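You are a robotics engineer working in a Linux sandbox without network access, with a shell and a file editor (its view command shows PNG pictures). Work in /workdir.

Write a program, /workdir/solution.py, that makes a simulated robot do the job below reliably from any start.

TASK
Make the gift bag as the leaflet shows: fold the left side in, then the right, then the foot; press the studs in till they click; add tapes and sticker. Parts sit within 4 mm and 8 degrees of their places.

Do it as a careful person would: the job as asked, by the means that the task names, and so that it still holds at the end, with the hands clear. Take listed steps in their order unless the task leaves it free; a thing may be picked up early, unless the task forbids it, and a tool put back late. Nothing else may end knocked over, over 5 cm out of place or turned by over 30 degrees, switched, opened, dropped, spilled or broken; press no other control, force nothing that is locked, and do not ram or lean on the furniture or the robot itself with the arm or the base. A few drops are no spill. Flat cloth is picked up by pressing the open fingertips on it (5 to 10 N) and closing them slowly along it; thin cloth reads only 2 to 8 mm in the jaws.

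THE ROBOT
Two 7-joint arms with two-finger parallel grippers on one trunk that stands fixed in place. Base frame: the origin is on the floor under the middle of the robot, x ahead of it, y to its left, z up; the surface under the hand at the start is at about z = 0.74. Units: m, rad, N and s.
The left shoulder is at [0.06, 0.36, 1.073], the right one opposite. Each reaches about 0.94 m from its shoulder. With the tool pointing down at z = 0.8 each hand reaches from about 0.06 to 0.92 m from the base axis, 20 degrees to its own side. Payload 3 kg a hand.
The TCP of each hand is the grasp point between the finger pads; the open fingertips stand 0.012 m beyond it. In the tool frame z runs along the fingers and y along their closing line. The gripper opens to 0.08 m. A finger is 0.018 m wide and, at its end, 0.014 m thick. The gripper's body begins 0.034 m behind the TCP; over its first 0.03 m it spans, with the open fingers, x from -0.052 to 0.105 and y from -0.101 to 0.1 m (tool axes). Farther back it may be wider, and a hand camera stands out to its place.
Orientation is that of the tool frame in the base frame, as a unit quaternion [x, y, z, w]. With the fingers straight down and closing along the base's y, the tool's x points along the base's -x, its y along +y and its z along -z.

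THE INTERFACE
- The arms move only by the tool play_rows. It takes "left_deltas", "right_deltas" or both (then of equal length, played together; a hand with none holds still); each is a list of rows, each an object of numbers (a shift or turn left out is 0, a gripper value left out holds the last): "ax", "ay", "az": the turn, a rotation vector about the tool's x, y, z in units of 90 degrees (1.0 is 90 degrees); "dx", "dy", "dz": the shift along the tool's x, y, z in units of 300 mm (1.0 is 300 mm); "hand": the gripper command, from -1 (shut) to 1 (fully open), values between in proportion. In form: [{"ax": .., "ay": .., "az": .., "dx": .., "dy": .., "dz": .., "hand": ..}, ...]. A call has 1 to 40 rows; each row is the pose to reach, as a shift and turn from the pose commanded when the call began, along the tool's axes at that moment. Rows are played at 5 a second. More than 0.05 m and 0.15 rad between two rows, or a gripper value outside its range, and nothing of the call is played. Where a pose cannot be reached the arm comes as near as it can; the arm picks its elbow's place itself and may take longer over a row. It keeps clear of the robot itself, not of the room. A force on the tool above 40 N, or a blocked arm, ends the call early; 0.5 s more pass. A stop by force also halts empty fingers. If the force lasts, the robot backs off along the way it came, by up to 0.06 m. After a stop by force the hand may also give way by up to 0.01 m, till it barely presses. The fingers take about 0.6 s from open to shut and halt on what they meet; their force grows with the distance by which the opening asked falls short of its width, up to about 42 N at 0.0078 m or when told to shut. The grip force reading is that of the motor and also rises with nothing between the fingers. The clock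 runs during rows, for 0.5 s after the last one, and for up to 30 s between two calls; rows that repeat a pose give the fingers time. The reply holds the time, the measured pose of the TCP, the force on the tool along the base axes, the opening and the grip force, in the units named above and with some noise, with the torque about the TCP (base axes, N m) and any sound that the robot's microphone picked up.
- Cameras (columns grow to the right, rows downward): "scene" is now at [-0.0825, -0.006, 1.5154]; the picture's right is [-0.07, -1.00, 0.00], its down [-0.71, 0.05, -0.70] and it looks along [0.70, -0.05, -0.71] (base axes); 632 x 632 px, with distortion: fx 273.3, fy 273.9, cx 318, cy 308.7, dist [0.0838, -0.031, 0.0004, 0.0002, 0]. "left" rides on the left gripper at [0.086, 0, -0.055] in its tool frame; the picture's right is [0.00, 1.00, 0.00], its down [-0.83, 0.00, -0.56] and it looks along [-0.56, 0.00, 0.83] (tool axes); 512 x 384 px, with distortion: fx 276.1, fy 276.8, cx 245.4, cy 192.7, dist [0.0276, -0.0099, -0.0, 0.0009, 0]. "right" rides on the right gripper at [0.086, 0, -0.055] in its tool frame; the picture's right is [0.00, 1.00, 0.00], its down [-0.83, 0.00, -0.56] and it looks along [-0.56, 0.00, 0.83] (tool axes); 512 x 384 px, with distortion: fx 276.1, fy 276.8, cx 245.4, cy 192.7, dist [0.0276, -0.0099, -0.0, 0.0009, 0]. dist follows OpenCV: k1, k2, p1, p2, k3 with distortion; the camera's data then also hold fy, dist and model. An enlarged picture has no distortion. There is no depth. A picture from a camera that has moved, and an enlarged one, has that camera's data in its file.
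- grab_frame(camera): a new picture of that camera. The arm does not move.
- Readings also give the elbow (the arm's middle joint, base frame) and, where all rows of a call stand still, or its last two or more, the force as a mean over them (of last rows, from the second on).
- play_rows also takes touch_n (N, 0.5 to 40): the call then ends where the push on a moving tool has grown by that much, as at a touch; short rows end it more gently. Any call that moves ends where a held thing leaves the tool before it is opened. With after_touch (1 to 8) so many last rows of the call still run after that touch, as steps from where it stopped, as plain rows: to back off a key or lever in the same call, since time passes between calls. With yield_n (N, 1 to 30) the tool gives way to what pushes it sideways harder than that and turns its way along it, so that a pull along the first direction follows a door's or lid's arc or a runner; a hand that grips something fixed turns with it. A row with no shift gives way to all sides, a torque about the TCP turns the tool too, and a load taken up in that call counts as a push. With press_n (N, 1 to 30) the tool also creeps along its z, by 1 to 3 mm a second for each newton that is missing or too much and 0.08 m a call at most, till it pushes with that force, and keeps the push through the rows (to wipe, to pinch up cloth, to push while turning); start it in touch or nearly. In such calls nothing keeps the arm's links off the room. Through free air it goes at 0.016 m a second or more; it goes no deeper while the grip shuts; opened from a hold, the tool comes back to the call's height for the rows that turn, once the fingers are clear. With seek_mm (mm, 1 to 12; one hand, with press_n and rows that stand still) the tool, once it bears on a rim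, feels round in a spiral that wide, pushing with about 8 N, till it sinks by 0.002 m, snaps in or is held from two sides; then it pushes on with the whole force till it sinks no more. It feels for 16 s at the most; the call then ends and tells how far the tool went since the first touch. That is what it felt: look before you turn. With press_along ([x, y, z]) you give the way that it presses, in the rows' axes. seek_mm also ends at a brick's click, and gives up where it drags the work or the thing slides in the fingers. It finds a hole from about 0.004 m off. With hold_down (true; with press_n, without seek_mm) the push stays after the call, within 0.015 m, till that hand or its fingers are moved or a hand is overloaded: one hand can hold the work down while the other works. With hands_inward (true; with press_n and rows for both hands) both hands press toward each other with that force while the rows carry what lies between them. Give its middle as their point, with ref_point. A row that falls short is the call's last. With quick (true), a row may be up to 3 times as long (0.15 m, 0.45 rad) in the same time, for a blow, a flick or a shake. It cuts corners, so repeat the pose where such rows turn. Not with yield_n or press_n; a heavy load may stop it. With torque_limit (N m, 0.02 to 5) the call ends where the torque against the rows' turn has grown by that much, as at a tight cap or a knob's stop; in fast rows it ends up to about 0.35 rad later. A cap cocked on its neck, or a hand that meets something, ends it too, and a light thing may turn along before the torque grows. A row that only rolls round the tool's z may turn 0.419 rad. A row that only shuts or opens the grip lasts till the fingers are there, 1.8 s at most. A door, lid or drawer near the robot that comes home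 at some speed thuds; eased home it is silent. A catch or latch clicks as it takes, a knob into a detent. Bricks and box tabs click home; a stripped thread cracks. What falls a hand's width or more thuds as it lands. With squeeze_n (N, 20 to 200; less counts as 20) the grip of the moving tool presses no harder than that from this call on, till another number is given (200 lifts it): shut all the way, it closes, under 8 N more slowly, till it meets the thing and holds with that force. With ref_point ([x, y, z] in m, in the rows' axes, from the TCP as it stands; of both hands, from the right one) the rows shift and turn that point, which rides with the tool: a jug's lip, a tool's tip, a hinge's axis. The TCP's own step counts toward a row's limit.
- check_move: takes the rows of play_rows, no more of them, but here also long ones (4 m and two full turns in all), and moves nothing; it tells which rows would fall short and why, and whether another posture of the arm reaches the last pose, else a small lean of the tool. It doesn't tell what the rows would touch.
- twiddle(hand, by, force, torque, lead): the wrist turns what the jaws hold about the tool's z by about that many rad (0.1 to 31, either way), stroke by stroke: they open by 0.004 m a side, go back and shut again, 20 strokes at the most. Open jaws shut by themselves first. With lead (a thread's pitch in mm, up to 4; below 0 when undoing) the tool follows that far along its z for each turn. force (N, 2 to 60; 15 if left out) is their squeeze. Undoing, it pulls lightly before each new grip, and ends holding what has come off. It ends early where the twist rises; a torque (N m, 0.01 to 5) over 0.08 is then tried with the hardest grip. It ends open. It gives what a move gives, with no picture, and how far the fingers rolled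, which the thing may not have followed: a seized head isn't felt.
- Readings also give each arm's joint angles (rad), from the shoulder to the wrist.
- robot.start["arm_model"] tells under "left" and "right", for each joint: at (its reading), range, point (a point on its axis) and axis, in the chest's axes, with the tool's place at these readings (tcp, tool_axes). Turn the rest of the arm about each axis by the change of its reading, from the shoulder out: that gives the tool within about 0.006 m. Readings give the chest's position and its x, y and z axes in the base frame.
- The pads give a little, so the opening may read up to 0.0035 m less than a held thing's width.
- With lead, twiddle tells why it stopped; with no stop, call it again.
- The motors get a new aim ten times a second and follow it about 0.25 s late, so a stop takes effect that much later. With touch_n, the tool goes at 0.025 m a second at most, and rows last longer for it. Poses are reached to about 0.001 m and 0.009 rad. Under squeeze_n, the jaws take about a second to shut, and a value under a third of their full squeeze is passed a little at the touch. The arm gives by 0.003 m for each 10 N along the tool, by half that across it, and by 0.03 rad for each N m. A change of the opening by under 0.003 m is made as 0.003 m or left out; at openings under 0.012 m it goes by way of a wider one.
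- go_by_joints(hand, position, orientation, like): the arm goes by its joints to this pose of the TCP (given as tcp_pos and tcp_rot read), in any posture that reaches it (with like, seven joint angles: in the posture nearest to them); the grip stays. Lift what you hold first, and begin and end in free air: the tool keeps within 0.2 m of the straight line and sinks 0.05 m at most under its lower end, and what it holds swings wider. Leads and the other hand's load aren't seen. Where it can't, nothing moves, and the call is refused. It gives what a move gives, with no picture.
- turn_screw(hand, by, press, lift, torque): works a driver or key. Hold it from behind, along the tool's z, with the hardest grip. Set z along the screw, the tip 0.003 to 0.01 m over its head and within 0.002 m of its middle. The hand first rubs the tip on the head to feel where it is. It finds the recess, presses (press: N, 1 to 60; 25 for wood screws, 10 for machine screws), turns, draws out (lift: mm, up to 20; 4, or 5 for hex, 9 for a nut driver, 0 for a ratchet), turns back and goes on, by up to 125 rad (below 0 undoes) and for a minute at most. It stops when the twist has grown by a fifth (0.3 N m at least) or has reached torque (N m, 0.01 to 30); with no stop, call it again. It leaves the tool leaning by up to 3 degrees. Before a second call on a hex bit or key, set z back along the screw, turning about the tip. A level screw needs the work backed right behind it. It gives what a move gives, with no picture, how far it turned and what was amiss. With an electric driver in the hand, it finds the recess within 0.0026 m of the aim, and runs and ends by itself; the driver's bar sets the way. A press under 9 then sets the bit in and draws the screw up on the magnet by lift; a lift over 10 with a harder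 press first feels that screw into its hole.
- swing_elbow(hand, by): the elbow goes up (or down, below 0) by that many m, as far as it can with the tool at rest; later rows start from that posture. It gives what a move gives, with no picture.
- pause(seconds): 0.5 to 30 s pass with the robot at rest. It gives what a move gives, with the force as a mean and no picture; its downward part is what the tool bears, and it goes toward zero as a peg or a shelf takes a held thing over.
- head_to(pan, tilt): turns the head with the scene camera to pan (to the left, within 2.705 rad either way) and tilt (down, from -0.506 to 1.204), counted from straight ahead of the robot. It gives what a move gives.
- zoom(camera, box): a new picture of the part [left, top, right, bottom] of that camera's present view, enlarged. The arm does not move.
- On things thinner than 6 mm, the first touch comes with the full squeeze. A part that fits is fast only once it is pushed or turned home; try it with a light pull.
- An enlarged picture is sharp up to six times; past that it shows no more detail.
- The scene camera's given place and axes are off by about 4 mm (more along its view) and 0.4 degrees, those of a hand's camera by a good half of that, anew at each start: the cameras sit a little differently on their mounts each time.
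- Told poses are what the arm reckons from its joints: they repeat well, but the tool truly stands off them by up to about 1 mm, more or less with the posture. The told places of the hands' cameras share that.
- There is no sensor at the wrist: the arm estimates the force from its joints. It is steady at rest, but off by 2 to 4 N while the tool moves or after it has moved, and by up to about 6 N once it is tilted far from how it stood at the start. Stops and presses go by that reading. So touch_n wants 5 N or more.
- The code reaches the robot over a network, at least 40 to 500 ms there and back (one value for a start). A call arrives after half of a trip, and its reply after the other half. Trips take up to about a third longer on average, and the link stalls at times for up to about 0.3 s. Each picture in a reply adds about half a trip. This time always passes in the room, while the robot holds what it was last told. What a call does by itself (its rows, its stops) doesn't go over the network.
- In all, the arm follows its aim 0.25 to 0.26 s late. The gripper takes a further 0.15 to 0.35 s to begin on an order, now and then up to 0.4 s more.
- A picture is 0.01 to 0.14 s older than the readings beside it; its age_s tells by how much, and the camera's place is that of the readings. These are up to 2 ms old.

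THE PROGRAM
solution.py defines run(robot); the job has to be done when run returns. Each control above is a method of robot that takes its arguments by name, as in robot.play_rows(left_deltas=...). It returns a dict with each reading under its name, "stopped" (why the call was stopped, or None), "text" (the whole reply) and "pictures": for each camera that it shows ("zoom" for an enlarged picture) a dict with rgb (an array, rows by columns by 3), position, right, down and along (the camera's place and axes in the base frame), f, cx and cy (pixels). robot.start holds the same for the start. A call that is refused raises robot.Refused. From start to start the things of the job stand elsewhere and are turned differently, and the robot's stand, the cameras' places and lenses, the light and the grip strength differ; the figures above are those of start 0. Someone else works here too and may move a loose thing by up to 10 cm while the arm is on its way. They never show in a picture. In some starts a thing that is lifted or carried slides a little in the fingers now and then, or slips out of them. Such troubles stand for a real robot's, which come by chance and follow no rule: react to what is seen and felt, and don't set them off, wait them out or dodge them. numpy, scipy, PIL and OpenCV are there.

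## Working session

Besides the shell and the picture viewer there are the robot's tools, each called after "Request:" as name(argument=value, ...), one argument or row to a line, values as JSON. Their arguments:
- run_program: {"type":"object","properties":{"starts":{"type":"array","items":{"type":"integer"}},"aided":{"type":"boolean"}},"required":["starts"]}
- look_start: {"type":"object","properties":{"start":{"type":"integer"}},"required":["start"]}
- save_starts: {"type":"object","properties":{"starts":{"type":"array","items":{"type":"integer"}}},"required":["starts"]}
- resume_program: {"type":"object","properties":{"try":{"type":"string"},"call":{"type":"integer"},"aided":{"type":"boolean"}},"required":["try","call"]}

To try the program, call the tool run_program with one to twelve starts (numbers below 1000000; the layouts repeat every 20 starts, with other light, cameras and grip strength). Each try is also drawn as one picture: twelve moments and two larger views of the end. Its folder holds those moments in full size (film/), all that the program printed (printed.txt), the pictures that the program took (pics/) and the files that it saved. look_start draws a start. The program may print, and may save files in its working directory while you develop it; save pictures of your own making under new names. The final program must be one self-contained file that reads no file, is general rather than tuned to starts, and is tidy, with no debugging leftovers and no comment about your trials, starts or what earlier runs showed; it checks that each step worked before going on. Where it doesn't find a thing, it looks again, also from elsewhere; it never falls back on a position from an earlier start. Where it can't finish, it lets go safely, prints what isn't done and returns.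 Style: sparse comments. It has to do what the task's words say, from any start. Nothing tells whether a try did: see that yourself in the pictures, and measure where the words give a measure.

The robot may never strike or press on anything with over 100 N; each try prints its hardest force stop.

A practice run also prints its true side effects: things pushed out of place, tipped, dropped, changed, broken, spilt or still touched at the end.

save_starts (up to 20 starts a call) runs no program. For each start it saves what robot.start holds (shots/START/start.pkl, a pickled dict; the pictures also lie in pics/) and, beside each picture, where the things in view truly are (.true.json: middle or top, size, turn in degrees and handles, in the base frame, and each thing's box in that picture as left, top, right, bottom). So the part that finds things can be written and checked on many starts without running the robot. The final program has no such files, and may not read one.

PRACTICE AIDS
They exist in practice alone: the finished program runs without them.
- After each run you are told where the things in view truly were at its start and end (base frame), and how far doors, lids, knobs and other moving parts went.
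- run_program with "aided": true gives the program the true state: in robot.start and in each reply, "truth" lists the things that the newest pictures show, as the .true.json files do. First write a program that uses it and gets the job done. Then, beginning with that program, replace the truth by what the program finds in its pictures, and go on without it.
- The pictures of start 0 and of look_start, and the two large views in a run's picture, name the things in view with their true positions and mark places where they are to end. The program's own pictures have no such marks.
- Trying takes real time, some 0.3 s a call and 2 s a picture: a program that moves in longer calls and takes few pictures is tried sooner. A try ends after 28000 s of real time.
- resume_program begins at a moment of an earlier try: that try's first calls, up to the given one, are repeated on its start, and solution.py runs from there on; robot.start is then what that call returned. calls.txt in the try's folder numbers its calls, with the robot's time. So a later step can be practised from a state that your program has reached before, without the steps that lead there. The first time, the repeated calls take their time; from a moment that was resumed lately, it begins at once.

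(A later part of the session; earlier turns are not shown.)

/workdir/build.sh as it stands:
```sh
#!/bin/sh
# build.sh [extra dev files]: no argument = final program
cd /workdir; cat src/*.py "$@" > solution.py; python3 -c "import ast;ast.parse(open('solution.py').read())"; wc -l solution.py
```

```bash
cd /workdir && cat src/60_fold.py src/70_studs.py src/80_tapes.py
```

```text
# ---------------------------------------------------------------- folding

HOLD_WIDTH, LEAN = 0.05, rad(35)
LOW_EDGE, HIGH_EDGE = (-0.009, 0, TIP), (0.009, 0, TIP)
# The fingertip's way round a fold line: degrees and distance.
SIDE_SWEEP = ((8, 0.105), (10, 0.082), (25, 0.078), (45, 0.075), (70, 0.065), (90, 0.055), (110, 0.045), (130, 0.035), (145, 0.03))
FOOT_SWEEP = ((13, 0.055), (20, 0.036), (40, 0.034), (70, 0.032), (90, 0.03), (110, 0.028), (130, 0.025), (145, 0.024))
# For each flap: where the other hand holds, where along the fold line the fingers go, their opening, and how far inside the line they crease.
FOLDS = (((0.06, 0.02, 0.0), (0.0, -0.03), 0.05, 0.004),
         ((-0.055, -0.03, 0.001), (0.0, 0.02), 0.05, 0.0035),
         ((0.01, 0.02, 0.002), (-0.02, 0.0), 0.03, 0.0037))
FOLDED = rad([160, 160, 154])


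class Folder(Tidier):
    def turn_plan(self, corner, angle):
        """Pushing a side flap's edge near a corner swings the sheet round a point on its far side."""
        sheet = self.sheet
        pivot = sheet.centre - 0.115 * unit(sheet.at(0.145 * corner[0], HALF_V * corner[1]) - sheet.centre)
        start = sheet.at(0.145 * corner[0], (HALF_V + 0.012) * corner[1], 0.008)
        angles = np.linspace(-0.05 * np.sign(angle), angle, 2 + int(abs(angle) / 0.12))
        fingers = [placing(Z * TIP, pointing(), pivot + turn(Z * a) @ (start - pivot)) for a in angles]
        sheets = [sheet.moved(pivot + turn(Z * a) @ (sheet.centre - pivot), sheet.yaw + a) for a in np.linspace(0, angle, 4)]
        arm = max(self.rig.arms, key=lambda arm: min(map(arm.slack, fingers)))
        supports = np.array([state.centre + 0.04 * heading(k * np.pi / 2) for state in sheets for k in range(4)])
        return sheets, [(arm, pose, 0.0) for pose in fingers], supports

    def square_up(self):
        """Turns the open sheet till its foot faces the robot."""
        for _ in range(14):
            error = wrap(-np.pi / 2 - self.sheet.yaw)
            if abs(error) < rad(8):
                return
            angle = np.clip(error, -0.62, 0.62)
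            corner = min(((side, -side * np.sign(angle)) for side in (-1, 1)),
                         key=lambda corner: self.free_shift(self.fixed(), *self.turn_plan(corner, angle))[1])
            self.make_room(lambda: self.turn_plan(corner, angle))
            sheets, hands, _ = self.turn_plan(corner, angle)
            arm, fingers = hands[0][0], [pose for _, pose, _ in hands]
            self.travel(arm, fingers[0] + Z * 0.1, 0.0)
            arm.move(fingers[0] + Z * 0.03)
            arm.move(*fingers, step=0.012)
            arm.move(fingers[-2], fingers[-2] + Z * 0.08, step=0.02)
            self.sheet = sheets[-1]
            self.survey()
        raise Trouble("the sheet won't turn")

    def fold_plan(self, flap):
        """The holding and the folding arm, the pose in which the one holds, and the other's poses up to the crease."""
        sheet = self.sheet
        spot, along, _, inset = FOLDS[flap]
        holder, folder = (self.left, self.right) if flap == RIGHT_FLAP else (self.right, self.left)
        hold = placing(LOW_EDGE, pointing(azimuth(-holder.sign * sheet.u), LEAN), sheet.at(*spot))
        hinge, out = sheet.hinge(flap)
        hinge = hinge + sheet.u * along[0] + sheet.v * along[1] + Z * 0.001
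        axes = pointing(azimuth(out), LEAN)
        sweep = [placing(HIGH_EDGE, axes, hinge + distance * (out * np.cos(rad(angle)) + Z * np.sin(rad(angle))))
                 for angle, distance in (FOOT_SWEEP if flap == FOOT_FLAP else SIDE_SWEEP)]
        sweep += [placing(LOW_EDGE, axes, hinge - out * reach + Z * height) for reach, height in ((0.01, 0.0055), (inset, 0.0))]
        return holder, folder, hold, sweep

    def fold_needs(self, flap):
        holder, folder, hold, sweep = self.fold_plan(flap)
        hands = [(holder, hold, HOLD_WIDTH)] + [(folder, pose, FOLDS[flap][2]) for pose in sweep[:2] + sweep[-1:]]
        return [self.sheet], hands, self.sheet.points(3, 0.9 * Sheet.PANEL)

    def fold(self, flap):
        """One hand holds the panel while the other sweeps the flap over and creases it."""
        self.make_room(lambda: self.fold_needs(flap))
        holder, folder, hold, sweep = self.fold_plan(flap)
        out = self.sheet.hinge(flap)[1]
        back = {holder: -holder.sign * self.sheet.u * 0.06 + Z * 0.11, folder: out * 0.01 + Z * 0.11}
        self.rig.travel({holder: hold + back[holder], folder: sweep[0] + back[folder]}, self.everything(), self.table_z + 0.13,
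                        {holder: HOLD_WIDTH, folder: FOLDS[flap][2]})
        self.refit([self.picture(arm.side) for arm in (holder, folder)])
        _, _, hold, sweep = self.fold_plan(flap)
        holder.move(hold + Z * 0.02)
        holder.press(hold, 14.0)
        self.confirm_sheet(folder)
        self.unsure_flap = flap
        folder.move(sweep[0] + Z * 0.03)
        folder.move(*sweep[:-1], step=0.008)
        folder.press(sweep[-1], 25.0)
        self.rig.call("pause", seconds=1.0)
        self.sheet = self.sheet.bent(flap, rad(174))
        for arm, away in ((folder, out * 0.08), (holder, back[holder])):
            arm.move(arm.aim + Z * 0.02, step=0.01)
            arm.move(arm.aim + away * (1, 1, 0) + Z * 0.09)

    def is_folded(self, flap):
        """Looks at how a flap lies; at the foot, whose rise the head can't see, from the side."""
        self.survey()
        if flap == FOOT_FLAP and self.sheet.angles[flap] > 0.85:
            views = list(self.looks(self.left, self.sheet.at(0, -0.06), 0.26, (-0.9, 0.9), width=WIDE))
            self.sheet = self.sheet.bent(flap, rad(166))
            self.refit(views)
            angle = foot_angle(views, self.sheet) if len(views) == 2 else None
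            self.sheet = self.sheet.bent(flap, angle or rad(100))
        self.unsure_flap = None
        return self.sheet.angles[flap] > FOLDED[flap]


# ---------------------------------------------------------------- setting the studs

class StudSetter(Folder):
    def find_stud(self):
        """The place of a loose stud; where the head shows none, the hand's camera looks round."""
        if not self.studs:
            self.survey()
        for u, v in product((-0.25, 0.0, -0.42, 0.22), (0.0, 0.12)):
            if self.studs:
                break
            for view in self.looks(self.left, self.sheet.at(u, v), 0.32, (-1.3, 1.3), width=WIDE):
                self.note_studs(view, 0.2)
        if not self.studs:
            raise Trouble("no loose stud is to be seen")
        foot = self.sheet.at(*STUD_PLACES[0])
        self.sought.append(min(self.studs, key=lambda place: apart(place, foot) + sum(apart(place, old) < 0.02 for old in self.sought)))
        return self.sought[-1]

    def fetch_stud(self, seat):
        """Ends with a stud held straight, pin down."""
        place = self.find_stud()
        for _ in range(7):
            stud = self.examine(place)
            self.pick(stud, seat if stud.tilt < rad(7) else DEEP)
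            if stud.tilt < rad(7) and abs(self.grip_pitch) < 0.05:
                return
            place = self.set_aside()
        raise Trouble("the stud won't stand upright")

    def stud_pose(self, place, head):
        """The pose in which the pin of a stud, with its head at that point of the tool, meets a socket."""
        return placing(head, pointing(self.sheet.yaw + np.pi / 2), self.sheet.at(*place, 0.0107))

    def stud_needs(self):
        hands = [(self.left, self.stud_pose(place, Z * DEEP), STUD_WIDTH) for place in STUD_PLACES]
        return [self.sheet], hands, self.sheet.points(3, 0.9 * Sheet.PANEL)

    def sight_foot(self, place):
        """Finds the bag anew from just above a socket. The gap under the foot blurs its outline, so the print's edge tells v."""
        view = self.picture(self.picker.side)
        self.refit([view])
        sheet = self.sheet
        fold = sheet.points(FOOT_FLAP, np.array([(0.0, place[0] + side) for side in np.linspace(-0.02, 0.02, 21)]))
        self.sheet = sheet.moved(sheet.centre - sheet.v * view.edge_miss(view.vivid, fold, -sheet.v), sheet.yaw)
        return view

    def push_home(self, touch):
        """Pushes on a stud, harder by steps, till it clicks."""
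        arm, clicks, depth = self.picker, self.rig.clicks, 0.007
        arm.move(touch + Z * 0.014, touch + Z * 0.003, step=0.003)
        idle = arm.load
        with suppress(Trouble):
            while self.rig.clicks == clicks and depth < 0.02 and arm.load - idle < 34:
                arm.move(touch + Z * -depth, step=0.002)
                depth += 0.002
        arm.move(touch + Z * -0.001, step=0.004)
        if self.rig.clicks == clicks:
            raise Trouble("the stud doesn't click")

    def stand_in_socket(self, place):
        """Leaves the held stud standing in a socket, with the shut fingertips over it."""
        arm, touch = self.picker, self.stud_pose(place, self.held.centre)
        arm.move(touch + Z * 0.014, touch + Z * -0.0005, step=0.002)
        self.release_stud(0.03)
        view, head = self.sight_foot(place), self.sheet.at(*place, 0.013)
        if not any(apart(spot, head) < 0.006 for spot, _ in gold_patches(view, head[2], 0.4)):
            raise Trouble("the stud doesn't stand in its socket")
        arm.grip(0.0)

    def set_stud(self, place):
        """The first stud stays in the jaws till it clicks, or the foot would spring up and throw it."""
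        self.make_room(self.stud_needs)
        self.fetch_stud(DEEP if self.filled else PROUD)
        self.carry(self.stud_pose(place, self.held.centre) + Z * 0.018)
        self.sight_foot(place)
        if not self.holds_stud():
            raise Trouble("the stud slipped out")
        if self.filled:
            self.stand_in_socket(place)
        self.push_home(self.stud_pose(place, self.held.centre if self.held else Z * (TIP + 0.005)))
        self.filled.append(place)
        self.sheet = self.sheet.bent(FOOT_FLAP, np.pi)
        if self.held:
            self.release_stud()
        else:
            self.picker.lift()


# ---------------------------------------------------------------- the tapes and the sticker

PINCH = (0, 0, 0.016)
# While a strip is laid, its pinched joint goes round its far end: degrees of the strip and of the hand's roll.
LAY_SWEEP = ((64, 28), (55, 24), (46, 12), (32, 8), (21, 10), (11, 12))
BAG_TOP = 0.0033
PEEL_WIDTH, PEEL_ROLL, FIRST_GAP = 0.04, rad(40), 0.013


class BagMaker(StudSetter):
    def label_on_rack(self, label):
        if "tape holder" not in self.fixtures:
            raise Trouble("the tape holder isn't to be seen")
        rack = self.fixtures["tape holder"].pose
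        score, pose = find_label(self.overview, label, rack.world((-0.02, 0, RACK_TOP)), azimuth(rack.axes[:, 0]), 0.08, 0.001)
        if score < 0.15:
            raise Trouble(f"no {label[0]} is on the holder")
        return pose

    @staticmethod
    def pinching(label, pose, angle, width):
        """The pose in which the lower pad bears a strip's free end, bent up till it makes that angle with the fingers."""
        tab, axes = label[2] / 3, pointing(azimuth(pose.axes[:, 1]), roll=PEEL_ROLL)
        shut = placing(PINCH, axes, pose.world((-tab / 2, 0, 0)))
        return shut + axes @ (0, tab * np.sin(rad(angle)) - width / 2, tab * (1 - np.cos(rad(angle))))

    def beneath(self, label, pose):
        """The pose from which the lower pad rises under a strip's free end; any shove along the strip would unstick it."""
        rise = label[2] / 3 * (np.cos(PEEL_ROLL) - np.sin(rad(20))) / np.sin(PEEL_ROLL)
        return self.pinching(label, pose, 20, PEEL_WIDTH) + Z * -(rise + 0.004)

    def lay_poses(self, label, joint, free):
        """The hand's way for a strip whose last `free` metres hang from a joint, a pose in the tool's axes."""
        _, _, length, _, v = label
        return [placing(joint.at, pointing(self.sheet.yaw + np.pi / 2, roll=rad(roll)) @ joint.axes.T,
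                        self.sheet.at(length / 2 - 0.99 * free * np.cos(rad(angle)), v, BAG_TOP + 0.99 * free * np.sin(rad(angle))))
                for angle, roll in LAY_SWEEP]

    def pinning(self, label, slack=0.0):
        """The pose and the opening in which the outer finger bears on a strip's far end and the inner one keeps it taut."""
        _, _, length, _, v = label
        width, roll = 2 * length / 3 - 0.0205 + 1.5 * slack, rad(-14)
        spot = self.sheet.at((width + 0.014) * np.cos(roll) - length / 6 - 0.0055 - slack, v, BAG_TOP)
        return placing((0, -width / 2 - 0.014, TIP), pointing(self.sheet.yaw + np.pi / 2, roll=roll), spot), width

    def label_needs(self, label):
        sheet, poses = self.sheet, self.lay_poses(label, Pose(PINCH, np.eye(3)), 2 * label[2] / 3)
        supports = np.array([sheet.at(u, v) for u in (-0.05, 0.07) for v in (min(label[4], 0.0) - 0.035, 0.09)])
        needs = [[sheet], [(self.right, pose, 0.05) for pose in (poses[0], poses[3], poses[-1], self.pinning(label)[0])], supports]
        if self.right not in self.carrying:
            needs.append(surface(hand_boxes(self.beneath(label, self.label_on_rack(label)), PEEL_WIDTH), 0.02))
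        return needs

    def peel(self, label):
        """Pinches the free end of a strip and peels it off the holder."""
        self.survey()
        self.make_room(lambda: self.label_needs(label))
        arm, pose = self.right, self.label_on_rack(label)
        yaw = azimuth(pose.axes[:, 1])
        for view in self.looks(arm, pose.at, 0.2, (yaw, yaw - 1.2), width=PEEL_WIDTH):
            score, pose = find_label(view, label, pose.at, yaw - np.pi / 2, 0.02, 0.0004)
            if score > 0.2:
                break
        else:
            raise Trouble(f"the {label[0]} isn't where it was")
        under = self.beneath(label, pose)
        outside = under + pose.axes[:, 0] * -0.005
        self.travel(arm, outside + outside.axes[:, 2] * -0.035, PEEL_WIDTH, 0.08)
        arm.move(outside, step=0.012)
        arm.move(under, self.pinching(label, pose, 20, PEEL_WIDTH), step=0.0025)
        widths = np.linspace(PEEL_WIDTH, 2 * label[2] / 3 * np.sin(rad(20)), 9)
        arm.move(*[self.pinching(label, pose, 20, width) for width in widths], width=widths)
        self.carrying.add(arm)
        arm.move(self.pinching(label, pose, 0, 0.0), width=0.0)
        if arm.width > 0.004:
            self.carrying.clear()
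            arm.grip(PEEL_WIDTH)
            arm.move(under, outside, outside + outside.axes[:, 2] * -0.035, step=0.005)
            raise Trouble(f"the {label[0]} is wedged between the fingers")
        arm.move(*[arm.aim + pose.axes @ (ahead, 0, rise) for ahead, rise in ((0, 0.008), (0.005, 0.02), (0.01, 0.06))], step=0.005)

    def hanging(self, label):
        """Shows a strip to the other hand's camera over bare table. Gives its first free joint and the length beyond."""
        arm, length, cloud, axes = self.right, label[2], self.everything(), pointing(roll=rad(-40))

        def showing(backdrop):
            return placing(0.03 * Z, axes, backdrop + axes[:, 1] * 0.22)

        def room(backdrop):
            return min(np.hypot(*(cloud - backdrop)[:, :2].T).min(), depth_in(self.table, backdrop),
                       clearance(hand_boxes(showing(backdrop), 0.0), cloud))

        pose = showing(max(np.array(list(product(np.arange(0.34, 0.59, 0.04), np.arange(-0.36, 0.0, 0.04), [self.table_z]))), key=room))
        self.travel(arm, pose, 0.0, 0.13)
        watching = placing(CAMERA.world(0.33 * Z), pointing(-np.pi / 2, rad(-16)), pose.world(0.03 * Z))
        self.rig.travel({self.left: watching}, cloud, self.table_z + 0.1, {self.left: WIDE})
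        view = self.picture("left", square(pose.world(0.03 * Z), 0.04))
        plane = Pose(arm.pose.at, arm.pose.axes[:, [2, 0, 1]])
        view.eye = Pose(plane.local(view.eye.at), plane.axes.T @ view.eye.axes)
        score, strip = view.find(view.foreign * view.strip, [label_corners(label)], X * (PINCH[2] + length / 6), 0.0, 0.02, 0.6, 0.0003)
        if score < 0.15:
            self.carrying.clear()
            raise Trouble(f"the {label[0]} isn't in the fingers")
        free = 2 * length / 3 if strip.world(X * -length / 6)[0] > TIP - 0.001 else length / 3
        along, across, _ = strip.world(X * (length / 2 - free))
        return Pose((across, 0, along), turn(Y * azimuth(strip.axes[:, 0]))), free

    def landing_miss(self, label):
        """How far along the bag a strip's far end rests from its place; it slides there till it lies flat."""
        _, _, length, width, v = label
        end = np.array([self.sheet.at(length / 2, v + part * width, BAG_TOP) for part in np.linspace(-0.4, 0.35, 11)])
        view = self.picture("right", square(end.mean(0), 0.04))
        return view.edge_miss(view.strip, end, self.sheet.u)

    def lay(self, label):
        """Takes a strip, sets its hanging end down and lays the rest after it."""
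        arm = self.right
        if label in self.laid:
            return
        if arm not in self.carrying:
            self.peel(label)
        self.make_room(lambda: self.label_needs(label))
        self.refit(list(self.looks(arm, self.sheet.at(0, -0.01), 0.26, [0.0])))
        poses = self.lay_poses(label, *self.hanging(label))
        self.travel(arm, poses[0] + Z * 0.02, low=0.11)
        self.confirm_sheet(arm)
        arm.move(*poses[:4], step=0.004)
        for _ in range(3):
            miss = self.landing_miss(label)
            poses = [pose + self.sheet.u * -miss for pose in poses]
            if abs(miss) < 0.001:
                break
            arm.move(poses[3], step=0.003)
        arm.move(*poses[3:], step=0.003)
        self.carrying.clear()
        self.laid.append(label)
        self.let_go(label)

    def let_go(self, label):
        """Opens the jaws a little. Then one finger holds the far end down while the other leaves the glue."""
        arm = self.right
        arm.grip(FIRST_GAP)
        # The glued finger either draws the strip and the bag along, or bends the strip open.
        pose, width = self.pinning(label, np.clip(FIRST_GAP / 2 + self.landing_miss(label), 0.0, FIRST_GAP / 2))
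        way = between(arm.aim, [pose], 0.004)
        arm.move(*way, *[pose + Z * -depth for depth in (0.002, 0.004, 0.0055)], width=np.linspace(FIRST_GAP, width, len(way) + 1)[1:])
        arm.move(arm.aim, arm.aim + arm.aim.axes[:, 1] * 0.02, step=0.002, width=width + 0.004 * np.arange(1, 11))
        arm.move(arm.aim + Z * 0.05, step=0.004)

    def label_error(self, label):
        """A strip's pose on the bag and how far it is from its place (m, rad), or None if it isn't there."""
        for view in self.looks(self.right, self.sheet.at(0, label[4] / 2), 0.26, (0.0, 1.2), width=WIDE):
            sheet, share = find_sheet(view, [self.sheet], 0.06, 0.24)
            place = sheet.at(0, label[4], 0.003)
            score, pose = find_label(view, label, place, sheet.yaw, 0.025, 0.0005)
            if share > 0.45 and score > 0.2:
                self.sheet = sheet
                return pose, apart(pose.at, place), abs(wrap(azimuth(pose.axes[:, 0]) - sheet.yaw))
        return None

    def smooth(self, label):
        """Checks where a strip lies and presses it down all along."""
        arm, found = self.right, self.label_error(label)
        if found is None:
            raise Trouble(f"the {label[0]} isn't on the bag")
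        pose, offset, twist = found
        spots = [placing(Z * TIP, pointing(azimuth(pose.axes[:, 1])), pose.world((part * label[2] / 3, 0, 0))) for part in (1, 0, -1)]
        self.travel(arm, spots[0] + Z * 0.03, 0.0)
        arm.move(*[spot + Z * height for spot in spots for height in (0.008, -0.004, -0.004, -0.004, 0.008)], step=0.004)
        arm.move(arm.aim + Z * 0.05)
        if offset > 0.004 or twist > rad(8):
            self.flaws.append(f"the {label[0]} lies {1000 * offset:.0f} mm and {deg(twist):.0f} degrees off")

    def finish_flap(self, flap):
        for _ in range(3):
            if self.is_folded(flap):
                return
            if flap == LEFT_FLAP and self.sheet.angles[flap] < 1.0:
                self.square_up()
            self.fold(flap)
        if not self.is_folded(flap):
            raise Trouble("the flap springs back")

    def recover(self):
        """Lets go safely and gets both hands clear."""
        for arm in self.rig.arms:
            if arm.aim.at[2] < self.table_z + 0.08:
                arm.lift()
        if self.holds_stud():
            self.set_aside()
        self.park(self.rig.arms)

    def attempt(self, name, step, *arguments):
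        """Tries a step some times, with a fresh look after each setback. Tells whether it was done."""
        for setbacks in range(6):
            try:
                if setbacks:
                    self.recover()
                    self.survey()
                step(*arguments)
                return True
            except Trouble as trouble:
                print(f"{name}: {trouble}")
        return False

    def steps(self):
        yield "finding the sheet", self.calibrate
        for flap, name in enumerate(FLAP_NAMES):
            yield f"folding the {name}", self.finish_flap, flap
        for k, place in enumerate(STUD_PLACES):
            yield f"setting stud {k + 1}", self.set_stud, place
        for label, (verb, step) in product(LABELS, (("laying", self.lay), ("smoothing", self.smooth))):
            yield f"{verb} the {label[0]}", step, label
        yield "leaving the bag well on the table", self.make_room, lambda: ([self.sheet], [], self.sheet.points(3, 0.8 * Sheet.PANEL))

    def make(self):
        """Does the steps in their order. Gives what isn't done."""
        steps = list(self.steps())
        while steps and self.attempt(*steps[0]):
            steps.pop(0)
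        self.attempt("getting clear", self.recover)
        return self.flaws + [step[0] for step in steps]


def run(robot):
    undone = BagMaker(robot).make()
    print("Not done: " + "; ".join(undone) if undone else "The gift bag is made.")
```

```bash
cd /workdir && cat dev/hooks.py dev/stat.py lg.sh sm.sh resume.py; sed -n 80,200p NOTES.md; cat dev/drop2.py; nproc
```

```text
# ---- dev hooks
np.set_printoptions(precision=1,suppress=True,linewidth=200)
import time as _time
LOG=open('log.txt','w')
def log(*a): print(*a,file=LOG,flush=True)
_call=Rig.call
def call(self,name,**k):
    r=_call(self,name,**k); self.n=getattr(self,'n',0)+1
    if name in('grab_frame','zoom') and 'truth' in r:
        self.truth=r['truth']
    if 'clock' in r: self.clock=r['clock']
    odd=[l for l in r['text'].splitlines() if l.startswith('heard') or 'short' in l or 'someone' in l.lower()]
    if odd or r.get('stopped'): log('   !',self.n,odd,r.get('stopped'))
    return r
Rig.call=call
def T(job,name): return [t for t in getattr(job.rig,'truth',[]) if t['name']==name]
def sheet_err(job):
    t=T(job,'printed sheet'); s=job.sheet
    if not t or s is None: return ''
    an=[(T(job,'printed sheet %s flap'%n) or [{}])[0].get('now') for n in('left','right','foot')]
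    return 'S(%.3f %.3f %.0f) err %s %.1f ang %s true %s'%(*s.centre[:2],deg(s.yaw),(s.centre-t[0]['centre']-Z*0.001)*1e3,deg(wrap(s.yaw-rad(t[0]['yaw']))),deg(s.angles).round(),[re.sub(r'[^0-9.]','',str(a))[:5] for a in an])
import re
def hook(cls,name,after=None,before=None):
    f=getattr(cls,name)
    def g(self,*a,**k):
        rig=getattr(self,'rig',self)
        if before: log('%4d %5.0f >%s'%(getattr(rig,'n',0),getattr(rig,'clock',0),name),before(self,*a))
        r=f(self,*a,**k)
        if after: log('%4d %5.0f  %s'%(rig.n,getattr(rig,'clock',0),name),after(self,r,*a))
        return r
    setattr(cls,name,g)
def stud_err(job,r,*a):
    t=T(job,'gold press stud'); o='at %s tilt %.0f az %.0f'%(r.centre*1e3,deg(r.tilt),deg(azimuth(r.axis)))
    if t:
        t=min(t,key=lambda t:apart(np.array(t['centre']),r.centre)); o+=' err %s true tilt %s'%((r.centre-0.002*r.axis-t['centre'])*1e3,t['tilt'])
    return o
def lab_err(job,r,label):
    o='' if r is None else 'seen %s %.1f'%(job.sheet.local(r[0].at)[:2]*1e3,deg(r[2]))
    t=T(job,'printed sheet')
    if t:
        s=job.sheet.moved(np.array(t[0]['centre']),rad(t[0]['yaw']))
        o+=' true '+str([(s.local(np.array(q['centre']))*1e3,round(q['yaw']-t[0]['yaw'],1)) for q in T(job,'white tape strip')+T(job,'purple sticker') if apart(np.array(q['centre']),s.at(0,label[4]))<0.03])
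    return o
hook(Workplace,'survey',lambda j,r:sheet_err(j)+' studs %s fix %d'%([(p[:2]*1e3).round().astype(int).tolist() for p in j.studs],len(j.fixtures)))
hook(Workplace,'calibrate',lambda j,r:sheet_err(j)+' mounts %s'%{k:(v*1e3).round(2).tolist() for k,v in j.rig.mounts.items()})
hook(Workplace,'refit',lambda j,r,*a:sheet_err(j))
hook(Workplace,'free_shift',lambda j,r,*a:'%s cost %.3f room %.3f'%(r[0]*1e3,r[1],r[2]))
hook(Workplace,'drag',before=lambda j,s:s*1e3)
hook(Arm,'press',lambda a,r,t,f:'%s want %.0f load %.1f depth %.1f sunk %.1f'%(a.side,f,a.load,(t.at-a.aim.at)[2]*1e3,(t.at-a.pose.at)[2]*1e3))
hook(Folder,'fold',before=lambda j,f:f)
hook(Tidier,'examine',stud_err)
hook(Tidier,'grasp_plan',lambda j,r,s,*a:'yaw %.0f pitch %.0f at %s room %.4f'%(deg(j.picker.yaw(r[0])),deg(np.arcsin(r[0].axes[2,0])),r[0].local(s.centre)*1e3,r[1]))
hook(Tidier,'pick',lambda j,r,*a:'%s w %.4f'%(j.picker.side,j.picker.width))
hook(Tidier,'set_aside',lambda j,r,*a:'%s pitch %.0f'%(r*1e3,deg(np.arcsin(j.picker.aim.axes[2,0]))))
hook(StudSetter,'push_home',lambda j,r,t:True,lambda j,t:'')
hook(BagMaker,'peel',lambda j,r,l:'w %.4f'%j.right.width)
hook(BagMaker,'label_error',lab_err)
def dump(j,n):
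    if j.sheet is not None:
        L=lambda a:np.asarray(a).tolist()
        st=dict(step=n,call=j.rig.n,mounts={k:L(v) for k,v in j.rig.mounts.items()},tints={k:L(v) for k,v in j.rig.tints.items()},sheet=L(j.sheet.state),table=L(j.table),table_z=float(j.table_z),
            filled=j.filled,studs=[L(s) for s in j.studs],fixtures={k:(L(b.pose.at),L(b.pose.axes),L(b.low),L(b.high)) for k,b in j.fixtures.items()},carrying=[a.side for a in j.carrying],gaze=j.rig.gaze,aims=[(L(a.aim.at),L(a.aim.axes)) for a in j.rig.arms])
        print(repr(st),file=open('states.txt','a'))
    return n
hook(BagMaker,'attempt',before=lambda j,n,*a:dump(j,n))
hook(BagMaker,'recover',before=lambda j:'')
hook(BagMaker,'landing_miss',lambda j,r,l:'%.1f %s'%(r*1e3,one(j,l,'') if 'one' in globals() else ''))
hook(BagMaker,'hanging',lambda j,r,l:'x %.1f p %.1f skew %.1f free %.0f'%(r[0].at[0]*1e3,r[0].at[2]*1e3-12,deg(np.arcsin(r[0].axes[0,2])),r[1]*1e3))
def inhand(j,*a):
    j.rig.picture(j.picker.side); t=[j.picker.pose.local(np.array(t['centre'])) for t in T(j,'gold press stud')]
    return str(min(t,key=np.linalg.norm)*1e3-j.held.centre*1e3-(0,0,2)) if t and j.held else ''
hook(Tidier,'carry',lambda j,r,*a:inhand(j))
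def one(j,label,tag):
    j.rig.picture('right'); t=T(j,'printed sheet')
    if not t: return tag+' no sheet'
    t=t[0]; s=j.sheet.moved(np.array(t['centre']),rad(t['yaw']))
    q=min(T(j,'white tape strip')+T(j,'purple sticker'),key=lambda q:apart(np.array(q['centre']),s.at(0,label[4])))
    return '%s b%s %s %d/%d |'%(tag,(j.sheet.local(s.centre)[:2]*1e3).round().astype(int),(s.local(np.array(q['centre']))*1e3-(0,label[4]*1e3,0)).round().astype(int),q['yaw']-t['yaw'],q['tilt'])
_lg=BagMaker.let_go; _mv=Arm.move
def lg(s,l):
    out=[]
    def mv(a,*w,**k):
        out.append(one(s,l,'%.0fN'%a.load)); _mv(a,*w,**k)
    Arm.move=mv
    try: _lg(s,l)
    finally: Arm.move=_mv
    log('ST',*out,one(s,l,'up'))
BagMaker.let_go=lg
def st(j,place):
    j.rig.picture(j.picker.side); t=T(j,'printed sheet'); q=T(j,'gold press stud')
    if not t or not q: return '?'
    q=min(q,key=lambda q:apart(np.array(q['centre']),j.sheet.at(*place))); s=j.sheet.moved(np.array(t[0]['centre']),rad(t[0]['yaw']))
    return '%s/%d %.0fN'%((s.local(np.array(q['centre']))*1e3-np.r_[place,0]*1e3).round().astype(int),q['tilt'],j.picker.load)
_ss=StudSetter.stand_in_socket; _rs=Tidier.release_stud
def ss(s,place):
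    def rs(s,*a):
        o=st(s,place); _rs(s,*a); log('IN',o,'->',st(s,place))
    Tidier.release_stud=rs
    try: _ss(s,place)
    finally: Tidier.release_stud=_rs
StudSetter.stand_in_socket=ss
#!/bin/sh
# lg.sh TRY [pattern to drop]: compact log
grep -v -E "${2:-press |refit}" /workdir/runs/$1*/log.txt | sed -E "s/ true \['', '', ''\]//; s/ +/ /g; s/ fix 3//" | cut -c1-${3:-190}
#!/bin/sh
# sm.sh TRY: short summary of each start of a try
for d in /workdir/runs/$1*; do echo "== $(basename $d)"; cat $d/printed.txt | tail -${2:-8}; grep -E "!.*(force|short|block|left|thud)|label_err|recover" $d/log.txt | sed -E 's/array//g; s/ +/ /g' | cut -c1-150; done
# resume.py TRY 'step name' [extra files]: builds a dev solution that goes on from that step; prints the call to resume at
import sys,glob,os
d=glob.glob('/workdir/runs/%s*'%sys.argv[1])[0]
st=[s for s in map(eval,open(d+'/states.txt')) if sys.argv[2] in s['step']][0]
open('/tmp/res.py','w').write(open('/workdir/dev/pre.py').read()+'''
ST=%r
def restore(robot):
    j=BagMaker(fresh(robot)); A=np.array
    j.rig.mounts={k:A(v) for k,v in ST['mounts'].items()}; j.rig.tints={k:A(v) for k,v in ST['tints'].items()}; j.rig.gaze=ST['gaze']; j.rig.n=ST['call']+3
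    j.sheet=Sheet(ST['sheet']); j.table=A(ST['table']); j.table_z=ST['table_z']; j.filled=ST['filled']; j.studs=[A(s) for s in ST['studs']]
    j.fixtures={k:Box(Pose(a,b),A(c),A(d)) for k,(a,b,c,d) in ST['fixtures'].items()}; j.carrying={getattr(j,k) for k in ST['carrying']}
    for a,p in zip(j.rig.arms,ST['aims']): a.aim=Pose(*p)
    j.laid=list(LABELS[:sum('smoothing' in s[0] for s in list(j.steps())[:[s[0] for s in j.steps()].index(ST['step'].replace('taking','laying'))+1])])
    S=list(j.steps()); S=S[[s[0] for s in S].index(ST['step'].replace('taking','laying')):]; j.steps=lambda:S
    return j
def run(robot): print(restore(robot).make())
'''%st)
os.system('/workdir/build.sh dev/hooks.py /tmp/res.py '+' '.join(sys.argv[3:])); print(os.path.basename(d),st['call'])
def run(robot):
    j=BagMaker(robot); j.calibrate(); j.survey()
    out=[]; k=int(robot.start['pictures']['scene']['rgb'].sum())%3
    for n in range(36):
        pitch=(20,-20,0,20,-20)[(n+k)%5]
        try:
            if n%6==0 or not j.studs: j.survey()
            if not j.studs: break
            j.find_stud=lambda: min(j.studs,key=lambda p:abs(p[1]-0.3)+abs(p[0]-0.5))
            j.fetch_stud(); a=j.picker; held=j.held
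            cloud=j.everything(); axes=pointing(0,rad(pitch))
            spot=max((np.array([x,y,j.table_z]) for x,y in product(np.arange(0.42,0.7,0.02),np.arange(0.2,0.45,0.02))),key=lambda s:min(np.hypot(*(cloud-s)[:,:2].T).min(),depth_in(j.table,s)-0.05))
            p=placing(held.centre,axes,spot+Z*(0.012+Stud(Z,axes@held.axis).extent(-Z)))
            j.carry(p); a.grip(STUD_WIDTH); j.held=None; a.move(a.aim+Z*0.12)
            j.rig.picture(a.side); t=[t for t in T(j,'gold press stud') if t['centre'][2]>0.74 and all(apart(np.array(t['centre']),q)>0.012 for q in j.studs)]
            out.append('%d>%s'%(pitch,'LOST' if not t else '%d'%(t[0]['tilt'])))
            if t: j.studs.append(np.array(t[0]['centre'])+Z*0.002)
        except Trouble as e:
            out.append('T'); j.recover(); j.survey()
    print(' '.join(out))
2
```

```bash
cd /workdir && ./build.sh dev/hooks.py dev/stat.py
```

```text
1820 solution.py
```

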